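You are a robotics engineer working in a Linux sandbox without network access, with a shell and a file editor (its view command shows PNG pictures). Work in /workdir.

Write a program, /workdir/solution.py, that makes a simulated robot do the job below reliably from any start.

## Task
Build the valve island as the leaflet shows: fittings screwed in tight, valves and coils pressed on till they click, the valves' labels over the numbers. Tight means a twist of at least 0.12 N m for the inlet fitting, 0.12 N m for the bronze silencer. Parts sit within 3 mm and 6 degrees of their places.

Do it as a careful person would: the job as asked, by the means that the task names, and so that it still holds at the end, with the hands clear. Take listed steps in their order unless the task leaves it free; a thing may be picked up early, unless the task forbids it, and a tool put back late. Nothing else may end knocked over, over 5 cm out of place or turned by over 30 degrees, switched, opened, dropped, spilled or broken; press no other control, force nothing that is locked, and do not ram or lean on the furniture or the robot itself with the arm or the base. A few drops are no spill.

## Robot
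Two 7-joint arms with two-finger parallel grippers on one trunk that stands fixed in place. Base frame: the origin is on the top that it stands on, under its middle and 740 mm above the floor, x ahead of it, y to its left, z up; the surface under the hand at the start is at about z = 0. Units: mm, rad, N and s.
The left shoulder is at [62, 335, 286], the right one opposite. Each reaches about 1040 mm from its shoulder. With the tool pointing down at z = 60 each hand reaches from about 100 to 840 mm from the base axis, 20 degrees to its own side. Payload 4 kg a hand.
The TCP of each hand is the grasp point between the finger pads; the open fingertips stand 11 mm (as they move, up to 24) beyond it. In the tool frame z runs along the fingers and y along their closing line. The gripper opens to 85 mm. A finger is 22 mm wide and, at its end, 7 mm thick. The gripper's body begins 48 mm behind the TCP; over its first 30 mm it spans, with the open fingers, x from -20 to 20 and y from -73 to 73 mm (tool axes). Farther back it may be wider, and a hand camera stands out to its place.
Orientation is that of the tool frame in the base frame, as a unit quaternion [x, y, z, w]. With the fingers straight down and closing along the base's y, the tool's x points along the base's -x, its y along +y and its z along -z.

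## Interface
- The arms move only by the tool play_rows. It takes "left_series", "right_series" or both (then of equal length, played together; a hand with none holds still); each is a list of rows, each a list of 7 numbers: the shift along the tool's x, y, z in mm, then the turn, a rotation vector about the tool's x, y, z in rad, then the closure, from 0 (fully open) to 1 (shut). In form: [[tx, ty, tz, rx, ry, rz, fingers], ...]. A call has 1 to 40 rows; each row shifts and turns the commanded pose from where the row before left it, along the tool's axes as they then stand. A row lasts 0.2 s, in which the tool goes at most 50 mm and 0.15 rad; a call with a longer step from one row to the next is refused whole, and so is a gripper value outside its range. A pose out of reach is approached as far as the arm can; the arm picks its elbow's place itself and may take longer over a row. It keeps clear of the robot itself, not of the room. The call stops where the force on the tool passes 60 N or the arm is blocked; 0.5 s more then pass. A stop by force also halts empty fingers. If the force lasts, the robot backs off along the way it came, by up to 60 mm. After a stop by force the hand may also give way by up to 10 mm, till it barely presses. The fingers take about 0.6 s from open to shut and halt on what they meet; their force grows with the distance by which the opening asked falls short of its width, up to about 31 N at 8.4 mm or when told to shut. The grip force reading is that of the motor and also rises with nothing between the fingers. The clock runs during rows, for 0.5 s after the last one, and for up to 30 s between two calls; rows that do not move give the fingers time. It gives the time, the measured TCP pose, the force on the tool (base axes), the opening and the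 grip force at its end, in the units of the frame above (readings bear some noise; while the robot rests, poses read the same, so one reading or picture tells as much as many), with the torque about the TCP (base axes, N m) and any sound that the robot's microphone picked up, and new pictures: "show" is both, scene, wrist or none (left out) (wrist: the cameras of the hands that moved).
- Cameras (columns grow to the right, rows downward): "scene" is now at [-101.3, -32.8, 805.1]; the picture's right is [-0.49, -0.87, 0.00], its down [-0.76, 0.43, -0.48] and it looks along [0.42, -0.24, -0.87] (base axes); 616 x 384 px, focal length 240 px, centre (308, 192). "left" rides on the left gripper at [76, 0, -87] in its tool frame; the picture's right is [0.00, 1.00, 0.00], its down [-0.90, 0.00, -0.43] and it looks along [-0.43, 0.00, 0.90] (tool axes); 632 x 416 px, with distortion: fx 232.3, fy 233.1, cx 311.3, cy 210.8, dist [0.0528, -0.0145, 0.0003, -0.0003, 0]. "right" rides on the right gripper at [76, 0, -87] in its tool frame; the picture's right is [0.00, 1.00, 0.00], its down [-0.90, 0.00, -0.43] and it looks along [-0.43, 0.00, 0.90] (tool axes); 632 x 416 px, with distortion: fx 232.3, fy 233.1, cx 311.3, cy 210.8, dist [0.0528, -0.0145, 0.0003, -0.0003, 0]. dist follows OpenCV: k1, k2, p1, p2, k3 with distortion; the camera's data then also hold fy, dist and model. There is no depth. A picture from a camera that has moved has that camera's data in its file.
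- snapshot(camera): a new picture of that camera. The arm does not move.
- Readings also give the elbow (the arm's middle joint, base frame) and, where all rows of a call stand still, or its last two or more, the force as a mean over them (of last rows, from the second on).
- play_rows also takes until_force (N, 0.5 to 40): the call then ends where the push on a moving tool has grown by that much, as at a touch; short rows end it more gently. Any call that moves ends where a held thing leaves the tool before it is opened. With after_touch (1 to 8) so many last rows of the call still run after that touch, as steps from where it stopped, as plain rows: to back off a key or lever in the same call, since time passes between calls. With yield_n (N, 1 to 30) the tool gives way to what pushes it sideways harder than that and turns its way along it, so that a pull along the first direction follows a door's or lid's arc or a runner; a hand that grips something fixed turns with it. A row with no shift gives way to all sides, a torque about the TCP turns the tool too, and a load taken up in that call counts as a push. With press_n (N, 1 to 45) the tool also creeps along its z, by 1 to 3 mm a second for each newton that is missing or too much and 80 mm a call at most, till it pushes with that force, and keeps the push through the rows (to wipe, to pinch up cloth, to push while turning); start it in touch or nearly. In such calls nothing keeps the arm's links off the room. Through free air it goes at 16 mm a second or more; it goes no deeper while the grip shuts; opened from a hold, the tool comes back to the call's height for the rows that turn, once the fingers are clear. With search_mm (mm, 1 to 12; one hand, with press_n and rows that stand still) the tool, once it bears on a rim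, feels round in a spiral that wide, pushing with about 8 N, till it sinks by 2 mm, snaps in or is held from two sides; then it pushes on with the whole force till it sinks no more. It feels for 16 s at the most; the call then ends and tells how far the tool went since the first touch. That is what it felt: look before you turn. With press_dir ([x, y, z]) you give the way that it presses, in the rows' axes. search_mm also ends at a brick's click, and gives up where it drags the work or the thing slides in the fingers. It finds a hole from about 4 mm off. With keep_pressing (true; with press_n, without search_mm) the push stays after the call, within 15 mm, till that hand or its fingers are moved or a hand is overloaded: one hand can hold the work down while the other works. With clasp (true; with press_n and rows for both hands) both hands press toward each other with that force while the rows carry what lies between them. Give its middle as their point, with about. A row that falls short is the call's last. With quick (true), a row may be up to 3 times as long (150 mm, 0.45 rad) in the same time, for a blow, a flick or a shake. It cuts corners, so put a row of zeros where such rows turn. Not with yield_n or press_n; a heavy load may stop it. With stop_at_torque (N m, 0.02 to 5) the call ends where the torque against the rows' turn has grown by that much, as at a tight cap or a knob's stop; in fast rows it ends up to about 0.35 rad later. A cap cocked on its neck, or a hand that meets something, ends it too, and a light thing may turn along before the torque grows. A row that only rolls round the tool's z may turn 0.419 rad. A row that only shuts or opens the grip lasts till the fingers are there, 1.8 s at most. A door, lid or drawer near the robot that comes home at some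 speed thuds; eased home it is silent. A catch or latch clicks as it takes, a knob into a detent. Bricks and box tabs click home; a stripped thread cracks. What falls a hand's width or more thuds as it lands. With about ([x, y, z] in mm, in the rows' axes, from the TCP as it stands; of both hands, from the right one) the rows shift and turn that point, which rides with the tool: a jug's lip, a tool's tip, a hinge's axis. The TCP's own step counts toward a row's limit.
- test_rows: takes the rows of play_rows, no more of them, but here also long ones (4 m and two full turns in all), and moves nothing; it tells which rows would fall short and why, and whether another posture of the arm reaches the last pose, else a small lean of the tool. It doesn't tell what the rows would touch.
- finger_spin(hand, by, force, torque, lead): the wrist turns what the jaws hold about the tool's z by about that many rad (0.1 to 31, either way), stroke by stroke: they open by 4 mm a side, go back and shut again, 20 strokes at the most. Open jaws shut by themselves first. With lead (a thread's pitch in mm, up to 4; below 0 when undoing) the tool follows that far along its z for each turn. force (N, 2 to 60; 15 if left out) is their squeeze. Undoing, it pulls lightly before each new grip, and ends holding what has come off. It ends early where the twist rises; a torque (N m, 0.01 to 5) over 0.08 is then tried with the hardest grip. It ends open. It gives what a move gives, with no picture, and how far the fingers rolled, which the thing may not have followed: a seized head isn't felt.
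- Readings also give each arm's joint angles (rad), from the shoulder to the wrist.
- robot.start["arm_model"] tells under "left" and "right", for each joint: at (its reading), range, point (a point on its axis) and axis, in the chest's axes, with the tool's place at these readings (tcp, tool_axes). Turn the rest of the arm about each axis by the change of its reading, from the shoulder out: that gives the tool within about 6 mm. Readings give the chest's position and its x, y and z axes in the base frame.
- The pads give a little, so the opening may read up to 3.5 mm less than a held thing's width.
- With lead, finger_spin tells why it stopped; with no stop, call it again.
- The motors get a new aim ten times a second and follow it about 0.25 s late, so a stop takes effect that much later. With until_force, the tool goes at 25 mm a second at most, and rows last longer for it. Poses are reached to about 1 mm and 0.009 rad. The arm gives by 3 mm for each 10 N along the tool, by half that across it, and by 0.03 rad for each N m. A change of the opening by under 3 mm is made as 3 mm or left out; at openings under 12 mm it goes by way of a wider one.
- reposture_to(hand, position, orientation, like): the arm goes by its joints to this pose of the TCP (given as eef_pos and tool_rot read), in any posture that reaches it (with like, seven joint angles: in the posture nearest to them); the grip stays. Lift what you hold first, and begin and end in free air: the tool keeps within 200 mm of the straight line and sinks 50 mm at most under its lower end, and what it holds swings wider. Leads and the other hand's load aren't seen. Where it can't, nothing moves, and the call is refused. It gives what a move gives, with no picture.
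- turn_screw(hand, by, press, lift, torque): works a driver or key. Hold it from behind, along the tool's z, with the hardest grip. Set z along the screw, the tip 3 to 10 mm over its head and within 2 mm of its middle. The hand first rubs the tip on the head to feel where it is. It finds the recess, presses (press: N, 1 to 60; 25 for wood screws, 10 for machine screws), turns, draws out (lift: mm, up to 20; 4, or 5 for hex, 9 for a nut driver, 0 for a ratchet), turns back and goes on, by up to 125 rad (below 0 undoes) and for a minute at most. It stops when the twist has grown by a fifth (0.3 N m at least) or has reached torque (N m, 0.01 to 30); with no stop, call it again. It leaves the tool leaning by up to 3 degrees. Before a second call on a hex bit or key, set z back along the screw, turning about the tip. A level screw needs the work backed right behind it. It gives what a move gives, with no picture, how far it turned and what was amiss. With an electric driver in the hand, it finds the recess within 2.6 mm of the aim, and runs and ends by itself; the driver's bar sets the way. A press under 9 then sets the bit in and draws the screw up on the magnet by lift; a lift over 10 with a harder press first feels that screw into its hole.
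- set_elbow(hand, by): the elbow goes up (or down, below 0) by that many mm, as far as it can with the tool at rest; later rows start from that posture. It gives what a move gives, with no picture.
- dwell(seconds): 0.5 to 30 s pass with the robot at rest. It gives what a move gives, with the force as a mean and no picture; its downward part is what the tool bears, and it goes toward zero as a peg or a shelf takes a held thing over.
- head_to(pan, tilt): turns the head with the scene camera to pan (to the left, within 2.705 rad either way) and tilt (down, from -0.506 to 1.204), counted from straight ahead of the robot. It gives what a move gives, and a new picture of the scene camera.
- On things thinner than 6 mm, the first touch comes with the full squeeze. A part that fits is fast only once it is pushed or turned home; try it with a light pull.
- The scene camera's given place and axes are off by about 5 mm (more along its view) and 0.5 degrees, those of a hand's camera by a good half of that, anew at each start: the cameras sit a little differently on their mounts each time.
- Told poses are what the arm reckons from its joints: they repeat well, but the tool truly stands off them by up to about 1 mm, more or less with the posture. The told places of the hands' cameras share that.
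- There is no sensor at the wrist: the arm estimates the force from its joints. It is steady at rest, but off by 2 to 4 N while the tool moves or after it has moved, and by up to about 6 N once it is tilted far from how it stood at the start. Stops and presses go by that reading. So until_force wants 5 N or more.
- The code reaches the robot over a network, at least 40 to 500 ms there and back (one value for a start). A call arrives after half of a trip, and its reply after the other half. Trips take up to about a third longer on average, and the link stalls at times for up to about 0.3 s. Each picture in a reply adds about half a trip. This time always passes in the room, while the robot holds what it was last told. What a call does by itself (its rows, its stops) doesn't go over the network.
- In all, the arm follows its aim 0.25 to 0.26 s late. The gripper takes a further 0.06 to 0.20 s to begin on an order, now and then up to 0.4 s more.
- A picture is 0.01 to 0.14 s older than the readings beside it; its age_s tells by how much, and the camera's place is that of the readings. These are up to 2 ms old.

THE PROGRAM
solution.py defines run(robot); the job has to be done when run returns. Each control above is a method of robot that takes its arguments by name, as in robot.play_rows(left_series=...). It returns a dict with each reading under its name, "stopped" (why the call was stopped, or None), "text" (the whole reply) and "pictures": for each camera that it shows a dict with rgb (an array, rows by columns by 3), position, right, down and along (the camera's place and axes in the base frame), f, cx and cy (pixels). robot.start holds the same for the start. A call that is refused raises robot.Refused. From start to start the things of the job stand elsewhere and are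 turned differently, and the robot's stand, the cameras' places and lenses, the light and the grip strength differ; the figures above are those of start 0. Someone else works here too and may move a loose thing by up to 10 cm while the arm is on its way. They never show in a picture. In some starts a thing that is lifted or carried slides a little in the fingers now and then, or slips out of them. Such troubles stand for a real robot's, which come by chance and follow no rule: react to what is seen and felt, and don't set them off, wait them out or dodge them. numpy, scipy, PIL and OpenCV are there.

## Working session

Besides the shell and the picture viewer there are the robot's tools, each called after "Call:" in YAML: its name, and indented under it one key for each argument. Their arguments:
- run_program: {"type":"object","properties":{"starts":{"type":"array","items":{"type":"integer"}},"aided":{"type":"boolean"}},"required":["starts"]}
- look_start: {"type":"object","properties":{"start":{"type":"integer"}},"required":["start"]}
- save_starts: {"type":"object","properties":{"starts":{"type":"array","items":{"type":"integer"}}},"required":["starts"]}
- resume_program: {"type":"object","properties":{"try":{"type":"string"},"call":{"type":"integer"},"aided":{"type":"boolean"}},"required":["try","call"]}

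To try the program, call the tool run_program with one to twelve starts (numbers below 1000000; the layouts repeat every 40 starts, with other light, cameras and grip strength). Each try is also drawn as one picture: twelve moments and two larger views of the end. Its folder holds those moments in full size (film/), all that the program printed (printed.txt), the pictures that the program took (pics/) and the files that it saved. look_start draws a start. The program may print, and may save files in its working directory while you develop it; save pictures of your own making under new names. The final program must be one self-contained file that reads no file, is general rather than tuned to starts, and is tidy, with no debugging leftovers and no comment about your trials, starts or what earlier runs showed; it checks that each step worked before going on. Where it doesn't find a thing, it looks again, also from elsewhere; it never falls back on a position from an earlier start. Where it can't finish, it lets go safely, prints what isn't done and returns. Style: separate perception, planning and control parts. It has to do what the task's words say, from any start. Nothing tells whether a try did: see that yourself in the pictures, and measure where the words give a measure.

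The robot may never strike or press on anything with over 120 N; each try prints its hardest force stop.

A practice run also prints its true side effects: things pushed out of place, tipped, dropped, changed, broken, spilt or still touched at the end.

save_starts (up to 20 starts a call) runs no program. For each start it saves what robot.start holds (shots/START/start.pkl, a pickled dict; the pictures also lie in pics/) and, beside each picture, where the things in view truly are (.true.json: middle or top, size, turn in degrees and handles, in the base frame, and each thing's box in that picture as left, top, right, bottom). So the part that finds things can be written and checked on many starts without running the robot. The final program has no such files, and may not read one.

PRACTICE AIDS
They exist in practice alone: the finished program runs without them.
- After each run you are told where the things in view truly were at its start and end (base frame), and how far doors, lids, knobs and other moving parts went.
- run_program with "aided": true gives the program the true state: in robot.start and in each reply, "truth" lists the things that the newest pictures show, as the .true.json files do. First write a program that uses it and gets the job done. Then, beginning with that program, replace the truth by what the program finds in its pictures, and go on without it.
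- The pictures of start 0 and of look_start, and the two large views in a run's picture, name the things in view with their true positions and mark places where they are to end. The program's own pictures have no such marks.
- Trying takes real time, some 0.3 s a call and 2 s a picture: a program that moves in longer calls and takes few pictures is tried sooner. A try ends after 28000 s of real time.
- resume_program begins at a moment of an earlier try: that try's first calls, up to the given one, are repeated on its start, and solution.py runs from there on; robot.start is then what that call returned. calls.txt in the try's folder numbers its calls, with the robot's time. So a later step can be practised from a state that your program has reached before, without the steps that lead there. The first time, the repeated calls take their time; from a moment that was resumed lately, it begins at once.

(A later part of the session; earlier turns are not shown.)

Call:
run_program:
  starts: [91,147,200,5007,5014,5020,9001,9004,9015,9016,9036,9023]
  aided: true

```text
start 91: the program ran to its end; ended at 1587 s after 696 calls; force stops 0; side effects: none; picture: runs/043_start91/film.png
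truly, at the start (base frame, mm): red valve middle [374.0, 130.0, 10.0], turned 102.0 degrees; blue valve middle [340.0, 376.0, 10.0], turned -76.0 degrees; yellow valve middle [99.0, 137.0, 10.0], turned -135.0 degrees; green valve middle [450.0, 246.0, 10.0], turned 89.0 degrees; orange valve middle [467.0, 436.0, 10.0], turned -23.0 degrees; solenoid coil middle [373.0, -172.0, 11.0], turned -24.0 degrees; solenoid coil middle [426.0, -16.0, 11.0], turned -150.0 degrees; solenoid coil middle [517.0, -243.0, 11.0], turned 117.0 degrees; solenoid coil middle [448.0, 151.0, 11.0], turned 132.0 degrees; solenoid coil middle [177.0, -9.0, 11.0], turned 28.0 degrees; solenoid coil middle [296.0, -134.0, 11.0], turned -111.0 degrees; solenoid coil middle [150.0, 60.0, 11.0], turned 31.0 degrees; solenoid coil middle [352.0, -26.0, 11.0], turned 78.0 degrees; solenoid coil middle [211.0, -103.0, 11.0], turned 39.0 degrees; inlet fitting middle [488.0, -330.0, 12.0], turned 107.0 degrees; bronze silencer middle [524.0, -166.0, 11.0], turned -38.0 degrees
truly, at the end (base frame, mm): red valve middle [265.0, 215.0, 54.0], turned -90.0 degrees; white valve middle [265.0, 177.0, 54.0], turned -90.0 degrees; blue valve middle [265.0, 139.0, 54.0], turned -90.0 degrees; yellow valve middle [265.0, 101.0, 54.0], turned -90.0 degrees; green valve middle [265.0, 63.0, 54.0], turned -90.0 degrees; orange valve middle [265.0, 25.0, 54.0], turned -90.0 degrees; solenoid coil middle [292.0, 25.0, 67.0], turned -54.0 degrees; solenoid coil middle [238.0, 139.0, 67.0], turned -91.0 degrees; solenoid coil middle [238.0, 25.0, 67.0], turned 58.0 degrees; solenoid coil middle [238.0, 215.0, 67.0], turned -138.0 degrees; solenoid coil middle [292.0, 215.0, 67.0], turned 29.0 degrees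; solenoid coil middle [292.0, 63.0, 67.0], turned -111.0 degrees; solenoid coil middle [292.0, 177.0, 67.0], turned 31.0 degrees; solenoid coil middle [292.0, 139.0, 67.0], turned 80.0 degrees; solenoid coil middle [292.0, 101.0, 67.0], turned 69.0 degrees; inlet fitting middle [265.0, 263.0, 40.0], turned -60.0 degrees
The valve island is built.

start 147: the program ran to its end; ended at 1897 s after 810 calls; force stops 0; side effects: none; picture: runs/043_start147/film.png
truly, at the start (base frame, mm): red valve middle [386.0, 29.0, 10.0], turned 0.0 degrees; white valve middle [201.0, 204.0, 10.0], turned 117.0 degrees; blue valve middle [164.0, -52.0, 10.0], turned -124.0 degrees; yellow valve middle [160.0, 341.0, 10.0], turned 115.0 degrees; green valve middle [457.0, 259.0, 10.0], turned 25.0 degrees; orange valve middle [61.0, 168.0, 10.0], turned -106.0 degrees; solenoid coil middle [215.0, -443.0, 11.0], turned 102.0 degrees; solenoid coil middle [305.0, -391.0, 11.0], turned -28.0 degrees; solenoid coil middle [409.0, -154.0, 11.0], turned -15.0 degrees; solenoid coil middle [104.0, -186.0, 11.0], turned 120.0 degrees; solenoid coil middle [183.0, -375.0, 11.0], turned -132.0 degrees; solenoid coil middle [359.0, -334.0, 11.0], turned 133.0 degrees; solenoid coil middle [431.0, -73.0, 11.0], turned -4.0 degrees; solenoid coil middle [211.0, -212.0, 11.0], turned -106.0 degrees; solenoid coil middle [338.0, -229.0, 11.0], turned 69.0 degrees; inlet fitting middle [259.0, -293.0, 12.0], turned -90.0 degrees
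truly, at the end (base frame, mm): red valve middle [265.0, 65.0, 54.0], turned -90.0 degrees; white valve middle [265.0, 27.0, 54.0], turned -90.0 degrees; blue valve middle [265.0, -11.0, 54.0], turned -90.0 degrees; yellow valve middle [265.0, -49.0, 54.0], turned -90.0 degrees; green valve middle [265.0, -87.0, 54.0], turned -90.0 degrees; orange valve middle [265.0, -125.0, 54.0], turned -90.0 degrees; solenoid coil middle [238.0, -125.0, 67.0], turned 72.0 degrees; solenoid coil middle [292.0, -86.0, 67.0], turned -58.0 degrees; solenoid coil middle [292.0, 27.0, 67.0], turned -76.0 degrees; solenoid coil middle [238.0, -11.0, 67.0], turned 150.0 degrees; solenoid coil middle [292.0, -125.0, 67.0], turned -132.0 degrees; solenoid coil middle [292.0, -49.0, 67.0], turned 103.0 degrees; solenoid coil middle [238.0, 65.0, 67.0], turned -4.0 degrees; solenoid coil middle [292.0, 65.0, 67.0], turned 164.0 degrees; solenoid coil middle [292.0, -11.0, 67.0], turned 69.0 degrees; inlet fitting middle [265.0, 113.0, 40.0], turned -34.0 degrees
The valve island is built.

start 200: the program ran to its end; ended at 1744 s after 693 calls; force stops 0; side effects: none; picture: runs/043_start200/film.png
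truly, at the start (base frame, mm): red valve middle [501.0, -64.0, 10.0], turned -147.0 degrees; white valve middle [145.0, 79.0, 10.0], turned -86.0 degrees; blue valve middle [165.0, -275.0, 10.0], turned 119.0 degrees; yellow valve middle [362.0, -161.0, 10.0], turned -89.0 degrees; green valve middle [280.0, 12.0, 10.0], turned -117.0 degrees; orange valve middle [110.0, -154.0, 10.0], turned -80.0 degrees; solenoid coil middle [450.0, -368.0, 11.0], turned -94.0 degrees; solenoid coil middle [314.0, -587.0, 11.0], turned 12.0 degrees; solenoid coil middle [553.0, -752.0, 11.0], turned -2.0 degrees; solenoid coil middle [433.0, -424.0, 11.0], turned -157.0 degrees; solenoid coil middle [523.0, -666.0, 11.0], turned 146.0 degrees; solenoid coil middle [413.0, -322.0, 11.0], turned 65.0 degrees; inlet fitting middle [462.0, -486.0, 12.0], turned 109.0 degrees; bronze silencer middle [336.0, -368.0, 11.0], turned -51.0 degrees; bronze silencer middle [350.0, -415.0, 11.0], turned 130.0 degrees; valve island leaflet middle [623.0, -406.0, 133.0], turned -94.0 degrees
truly, at the end (base frame, mm): red valve middle [265.0, -235.0, 54.0], turned -90.0 degrees; white valve middle [265.0, -273.0, 54.0], turned -90.0 degrees; blue valve middle [265.0, -311.0, 54.0], turned -90.0 degrees; yellow valve middle [265.0, -349.0, 54.0], turned -90.0 degrees; green valve middle [265.0, -387.0, 54.0], turned -90.0 degrees; orange valve middle [265.0, -425.0, 54.0], turned -90.0 degrees; solenoid coil middle [238.0, -311.0, 67.0], turned -73.0 degrees; solenoid coil middle [292.0, -273.0, 67.0], turned -155.0 degrees; solenoid coil middle [292.0, -387.0, 67.0], turned -175.0 degrees; solenoid coil middle [292.0, -349.0, 67.0], turned -20.0 degrees; solenoid coil middle [238.0,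 -425.0, 67.0], turned 115.0 degrees; solenoid coil middle [292.0, -311.0, 67.0], turned 172.0 degrees; solenoid coil middle [292.0, -425.0, 67.0], turned -154.0 degrees; solenoid coil middle [238.0, -235.0, 67.0], turned 34.0 degrees; solenoid coil middle [292.0, -235.0, 67.0], turned -174.0 degrees; inlet fitting middle [265.0, -187.0, 40.0], turned 37.0 degrees
The valve island is built.

start 5007: the program ran to its end; ended at 1812 s after 767 calls; force stops 0; side effects: none; picture: runs/043_start5007/film.png
truly, at the start (base frame, mm): red valve middle [347.0, -373.0, 10.0], turned -54.0 degrees; white valve middle [273.0, -110.0, 10.0], turned -96.0 degrees; blue valve middle [422.0, -258.0, 10.0], turned 2.0 degrees; yellow valve middle [207.0, 47.0, 10.0], turned -30.0 degrees; green valve middle [95.0, -241.0, 10.0], turned -173.0 degrees; orange valve middle [73.0, -98.0, 10.0], turned 55.0 degrees; solenoid coil middle [232.0, -857.0, 11.0], turned -30.0 degrees; solenoid coil middle [327.0, -702.0, 11.0], turned -16.0 degrees; solenoid coil middle [591.0, -656.0, 11.0], turned 64.0 degrees; solenoid coil middle [328.0, -532.0, 11.0], turned -112.0 degrees; solenoid coil middle [86.0, -671.0, 11.0], turned 126.0 degrees; solenoid coil middle [491.0, -829.0, 11.0], turned 8.0 degrees; solenoid coil middle [352.0, -584.0, 11.0], turned 94.0 degrees; solenoid coil middle [135.0, -611.0, 11.0], turned -145.0 degrees; solenoid coil middle [328.0, -819.0, 11.0], turned -36.0 degrees; inlet fitting middle [224.0, -786.0, 12.0], turned -6.0 degrees
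truly, at the end (base frame, mm): red valve middle [265.0, -335.0, 54.0], turned -90.0 degrees; white valve middle [265.0, -373.0, 54.0], turned -90.0 degrees; blue valve middle [265.0, -411.0, 54.0], turned -90.0 degrees; yellow valve middle [265.0, -449.0, 54.0], turned -90.0 degrees; green valve middle [265.0, -487.0, 54.0], turned -90.0 degrees; orange valve middle [265.0, -525.0, 54.0], turned -90.0 degrees; solenoid coil middle [292.0, -525.0, 67.0], turned -30.0 degrees; solenoid coil middle [292.0, -411.0, 67.0], turned -45.0 degrees; solenoid coil middle [292.0, -487.0, 67.0], turned 123.0 degrees; solenoid coil middle [292.0, -335.0, 67.0], turned -111.0 degrees; solenoid coil middle [238.0, -411.0, 67.0], turned 125.0 degrees; solenoid coil middle [238.0, -525.0, 67.0], turned 97.0 degrees; solenoid coil middle [238.0, -335.0, 67.0], turned 124.0 degrees; solenoid coil middle [292.0, -373.0, 67.0], turned -145.0 degrees; solenoid coil middle [292.0, -449.0, 67.0], turned -66.0 degrees; inlet fitting middle [265.0, -287.0, 40.0], turned -91.0 degrees
The valve island is built.

start 5014: the program ran to its end; ended at 2152 s after 849 calls; force stops 0; side effects: none; picture: runs/043_start5014/film.png
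truly, at the start (base frame, mm): red valve middle [243.0, 315.0, 10.0], turned 69.0 degrees; white valve middle [60.0, 154.0, 10.0], turned 135.0 degrees; blue valve middle [464.0, 399.0, 10.0], turned -173.0 degrees; yellow valve middle [369.0, 58.0, 10.0], turned 147.0 degrees; green valve middle [385.0, 245.0, 10.0], turned 85.0 degrees; orange valve middle [351.0, 357.0, 10.0], turned 42.0 degrees; solenoid coil middle [44.0, -96.0, 11.0], turned 110.0 degrees; solenoid coil middle [320.0, -249.0, 11.0], turned -129.0 degrees; solenoid coil middle [270.0, -341.0, 11.0], turned 40.0 degrees; solenoid coil middle [273.0, -165.0, 11.0], turned -70.0 degrees; solenoid coil middle [525.0, -397.0, 11.0], turned -135.0 degrees; solenoid coil middle [290.0, -443.0, 11.0], turned -107.0 degrees; solenoid coil middle [238.0, -386.0, 11.0], turned 32.0 degrees; solenoid coil middle [77.0, 35.0, 11.0], turned 110.0 degrees; solenoid coil middle [244.0, -284.0, 11.0], turned 74.0 degrees; inlet fitting middle [183.0, -264.0, 12.0], turned 150.0 degrees
truly, at the end (base frame, mm): red valve middle [215.0, 65.0, 54.0], turned -90.0 degrees; white valve middle [215.0, 27.0, 54.0], turned -90.0 degrees; blue valve middle [215.0, -11.0, 54.0], turned -90.0 degrees; yellow valve middle [215.0, -49.0, 54.0], turned -90.0 degrees; green valve middle [215.0, -87.0, 54.0], turned -90.0 degrees; orange valve middle [215.0, -125.0, 54.0], turned -90.0 degrees; solenoid coil middle [242.0, 27.0, 67.0], turned 139.0 degrees; solenoid coil middle [242.0, -11.0, 67.0], turned -91.0 degrees; solenoid coil middle [242.0, -49.0, 67.0], turned 99.0 degrees; solenoid coil middle [242.0, 65.0, 67.0], turned 19.0 degrees; solenoid coil middle [188.0, -125.0, 67.0], turned -140.0 degrees; solenoid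 coil middle [242.0, -125.0, 67.0], turned -136.0 degrees; solenoid coil middle [242.0, -87.0, 67.0], turned 1.0 degrees; solenoid coil middle [188.0, 65.0, 67.0], turned 51.0 degrees; solenoid coil middle [188.0, -11.0, 67.0], turned 134.0 degrees; inlet fitting middle [215.0, 113.0, 40.0], turned 138.0 degrees
The valve island is built.

start 5020: the program ran to its end; ended at 1604 s after 675 calls; force stops 0; side effects: none; picture: runs/043_start5020/film.png
truly, at the start (base frame, mm): red valve middle [411.0, 206.0, 10.0], turned 173.0 degrees; blue valve middle [385.0, 325.0, 10.0], turned 159.0 degrees; yellow valve middle [267.0, 444.0, 10.0], turned -89.0 degrees; green valve middle [92.0, 186.0, 10.0], turned -119.0 degrees; orange valve middle [395.0, 565.0, 10.0], turned 126.0 degrees; solenoid coil middle [328.0, 10.0, 11.0], turned -41.0 degrees; solenoid coil middle [486.0, -206.0, 11.0], turned 172.0 degrees; solenoid coil middle [197.0, 194.0, 11.0], turned -116.0 degrees; solenoid coil middle [374.0, -109.0, 11.0], turned -116.0 degrees; solenoid coil middle [401.0, -238.0, 11.0], turned -72.0 degrees; solenoid coil middle [95.0, -100.0, 11.0], turned 34.0 degrees; solenoid coil middle [338.0, 54.0, 11.0], turned 0.0 degrees; solenoid coil middle [337.0, 221.0, 11.0], turned 96.0 degrees; inlet fitting middle [135.0, -217.0, 12.0], turned -79.0 degrees; bronze silencer middle [304.0, -85.0, 11.0], turned 78.0 degrees; bronze silencer middle [387.0, 10.0, 11.0], turned -76.0 degrees
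truly, at the end (base frame, mm): red valve middle [265.0, 265.0, 54.0], turned -90.0 degrees; white valve middle [265.0, 227.0, 54.0], turned -90.0 degrees; blue valve middle [265.0, 189.0, 54.0], turned -90.0 degrees; yellow valve middle [265.0, 151.0, 54.0], turned -90.0 degrees; green valve middle [265.0, 113.0, 54.0], turned -90.0 degrees; orange valve middle [265.0, 75.0, 54.0], turned -90.0 degrees; solenoid coil middle [292.0, 189.0, 67.0], turned 21.0 degrees; solenoid coil middle [238.0, 189.0, 67.0], turned 82.0 degrees; solenoid coil middle [238.0, 75.0, 67.0], turned -154.0 degrees; solenoid coil middle [292.0, 227.0, 67.0], turned -171.0 degrees; solenoid coil middle [292.0, 151.0, 67.0], turned -116.0 degrees; solenoid coil middle [292.0, 75.0, 67.0], turned -72.0 degrees; solenoid coil middle [292.0, 114.0, 67.0], turned 64.0 degrees; solenoid coil middle [292.0, 265.0, 67.0], turned -32.0 degrees; solenoid coil middle [238.0, 265.0, 67.0], turned 96.0 degrees; inlet fitting middle [265.0, 313.0, 40.0], turned -129.0 degrees
The valve island is built.

start 9001: the program ran to its end; ended at 1714 s after 732 calls; force stops 0; side effects: none; picture: runs/043_start9001/film.png
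truly, at the start (base frame, mm): red valve middle [319.0, 300.0, 10.0], turned -143.0 degrees; white valve middle [169.0, 385.0, 10.0], turned 111.0 degrees; blue valve middle [158.0, 158.0, 24.0], turned 0.0 degrees; yellow valve middle [399.0, 56.0, 10.0], turned 102.0 degrees; green valve middle [395.0, 389.0, 10.0], turned 7.0 degrees; orange valve middle [498.0, 404.0, 10.0], turned -64.0 degrees; solenoid coil middle [-19.0, -211.0, 11.0], turned -104.0 degrees; solenoid coil middle [219.0, -384.0, 11.0], turned 66.0 degrees; solenoid coil middle [205.0, -214.0, 11.0], turned -16.0 degrees; solenoid coil middle [280.0, -248.0, 11.0], turned 145.0 degrees; solenoid coil middle [146.0, -59.0, 11.0], turned 177.0 degrees; solenoid coil middle [307.0, -297.0, 11.0], turned -74.0 degrees; solenoid coil middle [278.0, -81.0, 11.0], turned 128.0 degrees; solenoid coil middle [274.0, -19.0, 11.0], turned 123.0 degrees; solenoid coil middle [315.0, -168.0, 11.0], turned 152.0 degrees; inlet fitting middle [390.0, -22.0, 12.0], turned -41.0 degrees
truly, at the end (base frame, mm): red valve middle [215.0, 115.0, 54.0], turned -90.0 degrees; white valve middle [215.0, 77.0, 54.0], turned -90.0 degrees; blue valve middle [215.0, 39.0, 54.0], turned -90.0 degrees; yellow valve middle [215.0, 1.0, 54.0], turned -90.0 degrees; green valve middle [215.0, -37.0, 54.0], turned -90.0 degrees; orange valve middle [215.0, -75.0, 54.0], turned -90.0 degrees; solenoid coil middle [242.0, -75.0, 67.0], turned -75.0 degrees; solenoid coil middle [188.0, -75.0, 67.0], turned 35.0 degrees; solenoid coil middle [188.0, 39.0, 67.0], turned -16.0 degrees; solenoid coil middle [242.0, 1.0, 67.0], turned 174.0 degrees; solenoid coil middle [242.0, 77.0, 67.0], turned -122.0 degrees; solenoid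 coil middle [242.0, -37.0, 67.0], turned -125.0 degrees; solenoid coil middle [242.0, 115.0, 67.0], turned 98.0 degrees; solenoid coil middle [188.0, 115.0, 67.0], turned 123.0 degrees; solenoid coil middle [242.0, 39.0, 67.0], turned -179.0 degrees; inlet fitting middle [215.0, 163.0, 40.0], turned 152.0 degrees
The valve island is built.

start 9004: the program ran to its end; ended at 2180 s after 894 calls; force stops 0; side effects: none; picture: runs/043_start9004/film.png
truly, at the start (base frame, mm): red valve middle [272.0, 244.0, 24.0], turned -178.0 degrees; white valve middle [84.0, 217.0, 10.0], turned -107.0 degrees; blue valve middle [364.0, 223.0, 10.0], turned 138.0 degrees; yellow valve middle [220.0, 394.0, 10.0], turned -147.0 degrees; green valve middle [266.0, 547.0, 10.0], turned -15.0 degrees; orange valve middle [497.0, 434.0, 10.0], turned -127.0 degrees; solenoid coil middle [229.0, -255.0, 11.0], turned 177.0 degrees; solenoid coil middle [328.0, 84.0, 11.0], turned 133.0 degrees; solenoid coil middle [138.0, -90.0, 11.0], turned 131.0 degrees; solenoid coil middle [142.0, 94.0, 11.0], turned -85.0 degrees; solenoid coil middle [289.0, -299.0, 11.0], turned -177.0 degrees; solenoid coil middle [413.0, 112.0, 11.0], turned 143.0 degrees; solenoid coil middle [258.0, -34.0, 11.0], turned -20.0 degrees; solenoid coil middle [30.0, -164.0, 11.0], turned 157.0 degrees; solenoid coil middle [555.0, -98.0, 11.0], turned 95.0 degrees; inlet fitting middle [-33.0, 89.0, 12.0], turned -8.0 degrees
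truly, at the end (base frame, mm): red valve middle [215.0, 265.0, 54.0], turned -90.0 degrees; white valve middle [215.0, 227.0, 54.0], turned -90.0 degrees; blue valve middle [215.0, 189.0, 54.0], turned -90.0 degrees; yellow valve middle [215.0, 151.0, 54.0], turned -90.0 degrees; green valve middle [215.0, 113.0, 54.0], turned -90.0 degrees; orange valve middle [215.0, 75.0, 54.0], turned -90.0 degrees; solenoid coil middle [242.0, 75.0, 67.0], turned -94.0 degrees; solenoid coil middle [188.0, 265.0, 67.0], turned 100.0 degrees; solenoid coil middle [188.0, 189.0, 67.0], turned 69.0 degrees; solenoid coil middle [242.0, 265.0, 67.0], turned -115.0 degrees; solenoid coil middle [188.0, 75.0, 67.0], turned -170.0 degrees; solenoid coil middle [242.0, 227.0, 67.0], turned -157.0 degrees; solenoid coil middle [242.0, 189.0, 67.0], turned -54.0 degrees; solenoid coil middle [242.0, 151.0, 67.0], turned 97.0 degrees; solenoid coil middle [242.0, 113.0, 67.0], turned 124.0 degrees; inlet fitting middle [215.0, 313.0, 40.0], turned -73.0 degrees
The valve island is built.

start 9015: the program ran to its end; ended at 1770 s after 735 calls; force stops 0; side effects: none; picture: runs/043_start9015/film.png
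truly, at the start (base frame, mm): red valve middle [86.0, 64.0, 10.0], turned -40.0 degrees; white valve middle [248.0, 385.0, 10.0], turned 145.0 degrees; yellow valve middle [403.0, 356.0, 10.0], turned -87.0 degrees; green valve middle [428.0, 175.0, 10.0], turned -30.0 degrees; orange valve middle [74.0, 217.0, 10.0], turned -134.0 degrees; solenoid coil middle [182.0, 2.0, 11.0], turned -42.0 degrees; solenoid coil middle [295.0, -254.0, 11.0], turned -102.0 degrees; solenoid coil middle [360.0, -43.0, 11.0], turned 71.0 degrees; solenoid coil middle [191.0, -306.0, 11.0], turned 43.0 degrees; solenoid coil middle [102.0, -107.0, 11.0], turned 137.0 degrees; solenoid coil middle [291.0, -300.0, 11.0], turned 94.0 degrees; solenoid coil middle [332.0, 27.0, 11.0], turned -19.0 degrees; solenoid coil middle [365.0, -212.0, 11.0], turned 146.0 degrees; solenoid coil middle [400.0, -5.0, 11.0], turned 0.0 degrees; inlet fitting middle [347.0, 78.0, 12.0], turned 101.0 degrees; bronze silencer middle [106.0, -208.0, 11.0], turned 179.0 degrees
truly, at the end (base frame, mm): red valve middle [265.0, 115.0, 54.0], turned -90.0 degrees; white valve middle [265.0, 77.0, 54.0], turned -90.0 degrees; blue valve middle [265.0, 39.0, 54.0], turned -90.0 degrees; yellow valve middle [265.0, 1.0, 54.0], turned -90.0 degrees; green valve middle [265.0, -37.0, 54.0], turned -90.0 degrees; orange valve middle [265.0, -75.0, 54.0], turned -90.0 degrees; solenoid coil middle [292.0, 115.0, 67.0], turned -40.0 degrees; solenoid coil middle [292.0, -37.0, 67.0], turned -132.0 degrees; solenoid coil middle [292.0, 77.0, 67.0], turned 131.0 degrees; solenoid coil middle [238.0, -75.0, 67.0], turned 74.0 degrees; solenoid coil middle [292.0, 1.0, 67.0], turned 137.0 degrees; solenoid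 coil middle [292.0, -75.0, 67.0], turned 95.0 degrees; solenoid coil middle [238.0, 115.0, 67.0], turned -48.0 degrees; solenoid coil middle [238.0, 39.0, 67.0], turned 147.0 degrees; solenoid coil middle [292.0, 39.0, 67.0], turned 30.0 degrees; inlet fitting middle [265.0, 163.0, 40.0], turned -160.0 degrees
The valve island is built.

start 9016: the program ran to its end; ended at 2282 s after 836 calls; force stops 0; side effects: none; picture: runs/043_start9016/film.png
truly, at the start (base frame, mm): red valve middle [410.0, -32.0, 10.0], turned 94.0 degrees; white valve middle [412.0, 158.0, 10.0], turned 166.0 degrees; blue valve middle [299.0, 294.0, 10.0], turned 99.0 degrees; yellow valve middle [262.0, 111.0, 10.0], turned -23.0 degrees; green valve middle [147.0, 193.0, 10.0], turned 73.0 degrees; orange valve middle [435.0, 262.0, 10.0], turned 98.0 degrees; solenoid coil middle [51.0, -479.0, 11.0], turned -98.0 degrees; solenoid coil middle [375.0, -289.0, 11.0], turned -45.0 degrees; solenoid coil middle [105.0, -153.0, 11.0], turned -152.0 degrees; solenoid coil middle [337.0, -408.0, 11.0], turned -62.0 degrees; solenoid coil middle [548.0, -401.0, 11.0], turned 60.0 degrees; solenoid coil middle [260.0, -417.0, 11.0], turned -180.0 degrees; solenoid coil middle [217.0, -320.0, 11.0], turned -36.0 degrees; solenoid coil middle [194.0, -266.0, 11.0], turned -175.0 degrees; solenoid coil middle [343.0, -135.0, 11.0], turned 125.0 degrees; inlet fitting middle [454.0, -271.0, 12.0], turned 115.0 degrees
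truly, at the end (base frame, mm): red valve middle [265.0, -35.0, 54.0], turned -90.0 degrees; white valve middle [265.0, -73.0, 54.0], turned -90.0 degrees; blue valve middle [265.0, -111.0, 54.0], turned -90.0 degrees; yellow valve middle [299.0, 434.0, 14.0], turned 54.0 degrees; green valve middle [147.0, 193.0, 10.0], turned 73.0 degrees; orange valve middle [435.0, 262.0, 10.0], turned 98.0 degrees; solenoid coil middle [51.0, -479.0, 11.0], turned -98.0 degrees; solenoid coil middle [375.0, -289.0, 11.0], turned -45.0 degrees; solenoid coil middle [105.0, -153.0, 11.0], turned -152.0 degrees; solenoid coil middle [337.0, -408.0, 11.0], turned -62.0 degrees; solenoid coil middle [548.0, -401.0, 11.0], turned 60.0 degrees; solenoid coil middle [260.0, -417.0, 11.0], turned -180.0 degrees; solenoid coil middle [145.0, -327.0, 11.0], turned -38.0 degrees; solenoid coil middle [194.0, -266.0, 11.0], turned -175.0 degrees; solenoid coil middle [343.0, -135.0, 11.0], turned 125.0 degrees; inlet fitting middle [265.0, 13.0, 40.0], turned -28.0 degrees
Gave up: no yellow valve was found

start 9036: the program ran to its end; ended at 2152 s after 765 calls; force stops 0; side effects: none; picture: runs/043_start9036/film.png
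truly, at the start (base frame, mm): red valve middle [417.0, -145.0, 10.0], turned 94.0 degrees; white valve middle [112.0, 123.0, 10.0], turned 32.0 degrees; blue valve middle [163.0, -117.0, 10.0], turned 14.0 degrees; yellow valve middle [111.0, -16.0, 10.0], turned 12.0 degrees; green valve middle [475.0, 200.0, 10.0], turned -167.0 degrees; orange valve middle [351.0, 44.0, 10.0], turned -159.0 degrees; solenoid coil middle [542.0, -503.0, 11.0], turned 77.0 degrees; solenoid coil middle [333.0, -411.0, 11.0], turned 20.0 degrees; solenoid coil middle [324.0, -331.0, 11.0], turned 171.0 degrees; solenoid coil middle [393.0, -602.0, 11.0], turned -34.0 degrees; solenoid coil middle [455.0, -346.0, 11.0], turned -123.0 degrees; solenoid coil middle [195.0, -292.0, 11.0], turned 98.0 degrees; solenoid coil middle [109.0, -269.0, 11.0], turned -4.0 degrees; solenoid coil middle [486.0, -507.0, 11.0], turned 149.0 degrees; inlet fitting middle [502.0, -653.0, 12.0], turned 163.0 degrees; bronze silencer middle [338.0, -703.0, 11.0], turned 150.0 degrees
truly, at the end (base frame, mm): red valve middle [265.0, -135.0, 54.0], turned -90.0 degrees; white valve middle [265.0, -174.0, 54.0], turned -90.0 degrees; blue valve middle [265.0, -211.0, 54.0], turned -90.0 degrees; yellow valve middle [265.0, -249.0, 54.0], turned -90.0 degrees; green valve middle [265.0, -287.0, 54.0], turned -90.0 degrees; orange valve middle [265.0, -325.0, 54.0], turned -90.0 degrees; solenoid coil middle [238.0, -325.0, 67.0], turned 137.0 degrees; solenoid coil middle [238.0, -211.0, 67.0], turned 45.0 degrees; solenoid coil middle [292.0, -135.0, 67.0], turned -129.0 degrees; solenoid coil middle [292.0, -325.0, 67.0], turned -5.0 degrees; solenoid coil middle [292.0, -211.0, 67.0], turned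 -161.0 degrees; solenoid coil middle [292.0, -249.0, 67.0], turned 152.0 degrees; solenoid coil middle [238.0, -135.0, 67.0], turned 105.0 degrees; solenoid coil middle [292.0, -174.0, 67.0], turned 20.0 degrees; solenoid coil middle [292.0, -287.0, 67.0], turned 180.0 degrees; inlet fitting middle [265.0, -87.0, 40.0], turned -88.0 degrees
The valve island is built.

start 9023: the program ran to its end; ended at 1815 s after 759 calls; force stops 0; side effects: none; picture: runs/043_start9023/film.png
truly, at the start (base frame, mm): red valve middle [387.0, 134.0, 10.0], turned 119.0 degrees; blue valve middle [138.0, 77.0, 10.0], turned 148.0 degrees; yellow valve middle [550.0, 261.0, 10.0], turned 64.0 degrees; green valve middle [299.0, 410.0, 10.0], turned -26.0 degrees; orange valve middle [167.0, 182.0, 10.0], turned 134.0 degrees; solenoid coil middle [110.0, -45.0, 11.0], turned -78.0 degrees; solenoid coil middle [395.0, 42.0, 11.0], turned 42.0 degrees; solenoid coil middle [325.0, -66.0, 11.0], turned -71.0 degrees; solenoid coil middle [273.0, -471.0, 11.0], turned -25.0 degrees; solenoid coil middle [186.0, -149.0, 11.0], turned -120.0 degrees; solenoid coil middle [357.0, -327.0, 11.0], turned -5.0 degrees; solenoid coil middle [482.0, -260.0, 11.0], turned 145.0 degrees; solenoid coil middle [338.0, -285.0, 11.0], turned -94.0 degrees; solenoid coil middle [444.0, -416.0, 11.0], turned 14.0 degrees; inlet fitting middle [375.0, -18.0, 12.0], turned 85.0 degrees; bronze silencer middle [75.0, -177.0, 11.0], turned -168.0 degrees
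truly, at the end (base frame, mm): red valve middle [265.0, 116.0, 54.0], turned -90.0 degrees; white valve middle [265.0, 78.0, 54.0], turned -90.0 degrees; blue valve middle [265.0, 39.0, 54.0], turned -90.0 degrees; yellow valve middle [265.0, 1.0, 54.0], turned -90.0 degrees; green valve middle [265.0, -37.0, 54.0], turned -90.0 degrees; orange valve middle [265.0, -75.0, 54.0], turned -90.0 degrees; solenoid coil middle [292.0, 78.0, 67.0], turned -48.0 degrees; solenoid coil middle [238.0, 116.0, 67.0], turned 68.0 degrees; solenoid coil middle [292.0, 116.0, 67.0], turned -71.0 degrees; solenoid coil middle [238.0, -75.0, 67.0], turned 95.0 degrees; solenoid coil middle [292.0, 39.0, 67.0], turned -90.0 degrees; solenoid coil middle [292.0, -37.0, 67.0], turned 85.0 degrees; solenoid coil middle [292.0, 1.0, 67.0], turned -156.0 degrees; solenoid coil middle [238.0, 39.0, 67.0], turned -93.0 degrees; solenoid coil middle [292.0, -75.0, 67.0], turned 134.0 degrees; inlet fitting middle [265.0, 163.0, 40.0], turned 120.0 degrees
The valve island is built.
```

```bash
cd /workdir; export OMP_NUM_THREADS=1; n=$(grep -n "TAKE yellow" runs/043_start9016/log.txt | head -1 | cut -d: -f1); sed -n "$n,+48p" runs/043_start9016/log.txt | cut -c1-200
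```

```text
TAKE yellow valve [249.   89.4  10. ] z[0.54, 0.84, 0.0] x-32 right tool [296.5 115.9  28.8] z[-0.23, -0.36, -0.91] x58 w 9 16 -> upright [325. 195.   0.] label 2.8 cpu 106
  373 1088 play r [ 263.9 -111.   134.2] w 24.1 F [1.1, 1.5, 1.6]
  374 1092 repo r [311.4 139.1  87.9] w 24.1 F [-0.9, -1.5, 1.6]
  375 view r [367.1 231.5 132.8] cpu 106
  376 1094 play r [306.6 134.   72.6] w 24.1 F [-0.5, -1.1, 2.4]
  377 1097 play r [296.6 115.9  28.1] w 24.1 F [-0.9, -1.7, 2.2] {'until_force': 7}
  378 1098 play r [297.1 116.1  29.3] w 8.8 F [-1.6, -1.6, 3.5]
  379 1102 play r [296.1 116.6  94.2] w 8.8 F [-2.4, -0.3, 0.5] {'until_force': 20}
  380 1104 play r [295.8 115.4 134. ] w 8.8 F [-1.7, -0.8, 1.4]
  381 1110 repo r [204.5 270.4 196. ] w 8.8 F [0.0, 0.6, 2.5]
  REFUSED right reposture_to was refused: it found no way there; nothing moved [204.5, 270.4, 196.0] [0.58, 1.02, -0.42, 1.56, -1.23, 1.07, -1.35] [351.0, 176.0, 113.0] [0.1, 1.08, -0.81, 2.12, -2.46,
  382 1113 repo r [296.3 277.  203.7] w 0.0 F [0.6, 0.7, 3.8] stopped (right hand): the held thing left the tool; the commanded pose is now the measured one {'heard': 'thud'}
>> Setback: the right arm did not reach its posture: stopped (right hand): the held thing left the tool; the commanded pose is now the measured one
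    forget yellow valve [288.8 298.2 199.1]
  383 1114 play r [295.9 277.2 203.7] w 16.0 F [-0.7, 0.8, 3.3]
  384 view r [249.7 171.5 222.2] cpu 108
SEARCH yellow valve
  386 1119 repo r [219.9 262.3 177.9] w 16.0 F [0.1, -1.5, 2.5]
  387 1122 repo r [360.4 207.5 211.9] w 16.0 F [-0.8, -1.0, 1.8]
  388 1123 play r [359.9 207.5 211.4] w 85.2 F [-1.1, 0.7, 2.1]
  389 view r [426.9 249.  297.6] cpu 109
  390 1127 repo r [ 472.1 -183.6  343. ] w 85.2 F [-2.2, 1.0, 2.0]
  391 1129 repo r [ 270.2 -415.3  372. ] w 85.2 F [-0.3, 1.4, 1.7]
  392 1131 play r [ 270.3 -415.3  211. ] w 85.2 F [-1.3, -0.3, 2.5]
  393 view r [ 348.8 -412.6  297.4] cpu 109
    found [] doubted [('coil', [218.0, -320.0])]
  394 1134 play r [ 269.8 -415.2  301.4] w 85.2 F [-1.2, -1.2, 2.1]
  395 1137 repo r [423.8 -90.  288.2] w 85.2 F [0.1, 1.0, 3.7]
  396 1141 repo r [169.5 291.7 209.9] w 85.2 F [-1.3, -0.9, 3.3]
  397 view r [269.6 237.1 235.4] cpu 110
  398 1145 repo r [ 289.5 -227.3  167.8] w 85.2 F [0.4, -0.1, 3.4]
  399 view r [ 380.2 -277.   222.1] cpu 111
    found [] doubted [('coil', [218.0, -320.0])]
  400 1149 repo r [ 279.  -188.9  167.9] w 85.2 F [-1.2, -0.9, 1.4]
  401 view r [328.5 -97.8 221.8] cpu 112
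    FALLEN yellow valve [ 265.5 -213.1   45. ] []
  402 1152 repo r [256.8 -57.4 169.7] w 85.2 F [-1.2, -0.2, 2.5]
  403 view r [294.   12.4 255.7] cpu 113
  404 1156 repo r [241.5 -28.9 167.8] w 85.2 F [-0.9, 0.1, 1.3]
  405 view r [150.3  20.9 221.2] cpu 114
    FALLEN yellow valve [265.4 -43.1  45. ] []
  406 1163 repo r [ 416.9 -408.7  128.8] w 85.2 F [-0.4, 0.6, 5.2]
  407 view r [ 486.7 -445.9  214.8] cpu 115
  408 1167 repo r [ 417.7 -440.   126.4] w 85.2 F [-0.7, 1.4, 2.2]
  409 view r [ 367.9 -530.7  180.6] cpu 116
    found [] doubted [('coil', [218.0, -320.0])]
    FALLEN yellow valve [ 431.  -416.7    4. ] []
  410 1172 repo r [ 275.8 -128.7  163. ] w 85.2 F [0.1, 0.8, 2.2]
  411 1175 repo r [  32.3 -121.   197.8] w 85.2 F [1.2, 0.2, 2.0]
```

View /workdir/runs/043_start9016/film.png

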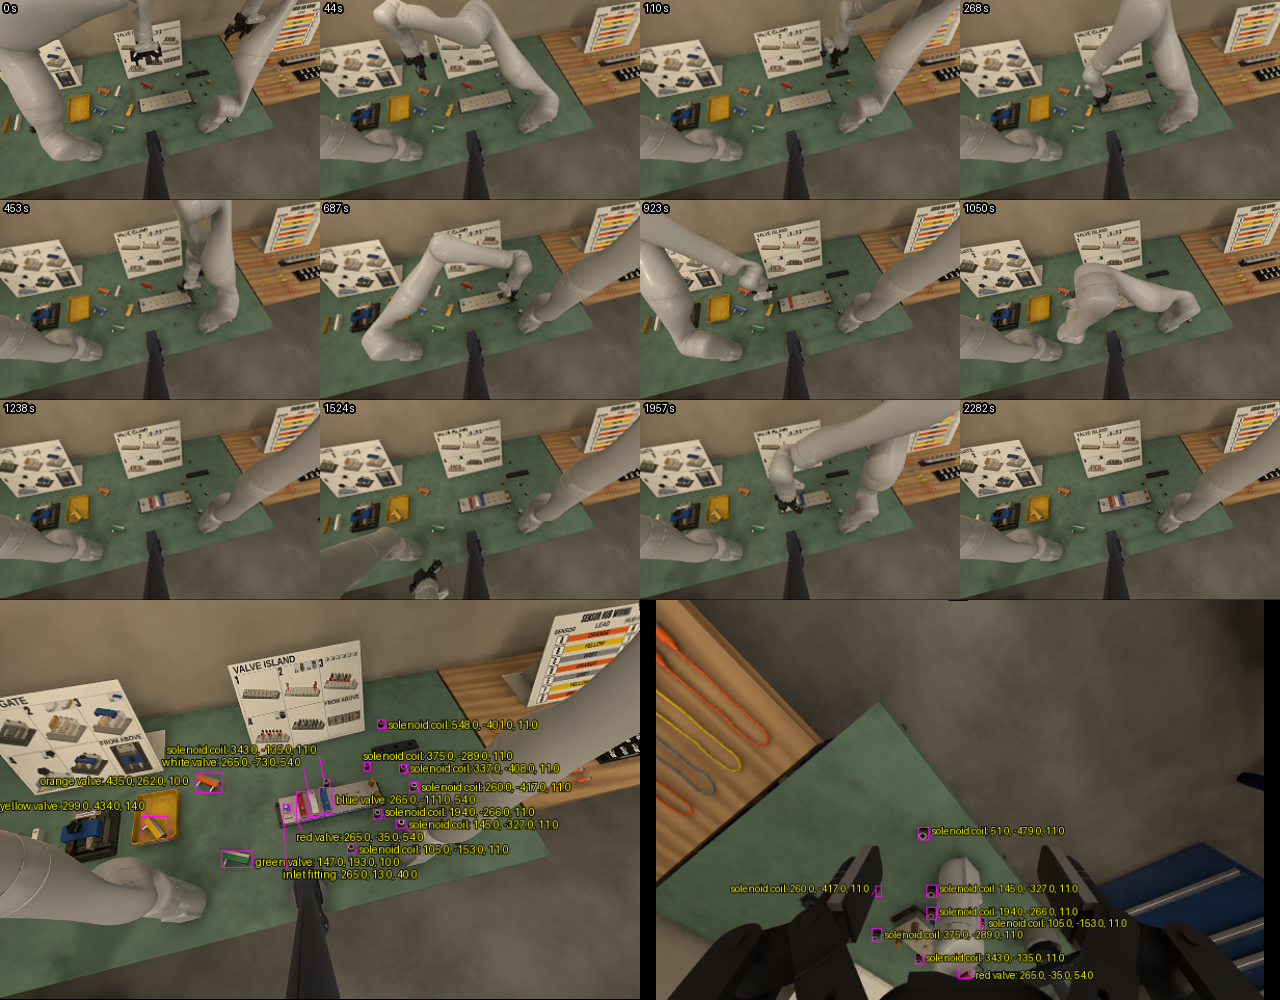

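```bash
cd /workdir && ls dev && wc -l dev/*.py && ls runs | tail -15
```

```text
e1.py
e2.py
e3.py
e4.py
e5.py
e6.py
g1.py
p0_basics.py
p1_shapes.py
p2_things.py
p3_view.py
p4_bench.py
p5_plan.py
p6_control.py
p7_job.py
x0.py
x1.py
z_debug.py
    31 dev/e1.py
    39 dev/e2.py
    24 dev/e3.py
     9 dev/e4.py
    23 dev/e5.py
    22 dev/e6.py
    30 dev/g1.py
   114 dev/p0_basics.py
   143 dev/p1_shapes.py
   272 dev/p2_things.py
   481 dev/p3_view.py
   385 dev/p4_bench.py
   584 dev/p5_plan.py
   191 dev/p6_control.py
   462 dev/p7_job.py
    44 dev/x0.py
    67 dev/x1.py
   140 dev/z_debug.py
  3061 total
041_start215
041_start90
041_start91
043_start147
043_start200
043_start5007
043_start5014
043_start5020
043_start9001
043_start9004
043_start9015
043_start9016
043_start9023
043_start9036
043_start91
```

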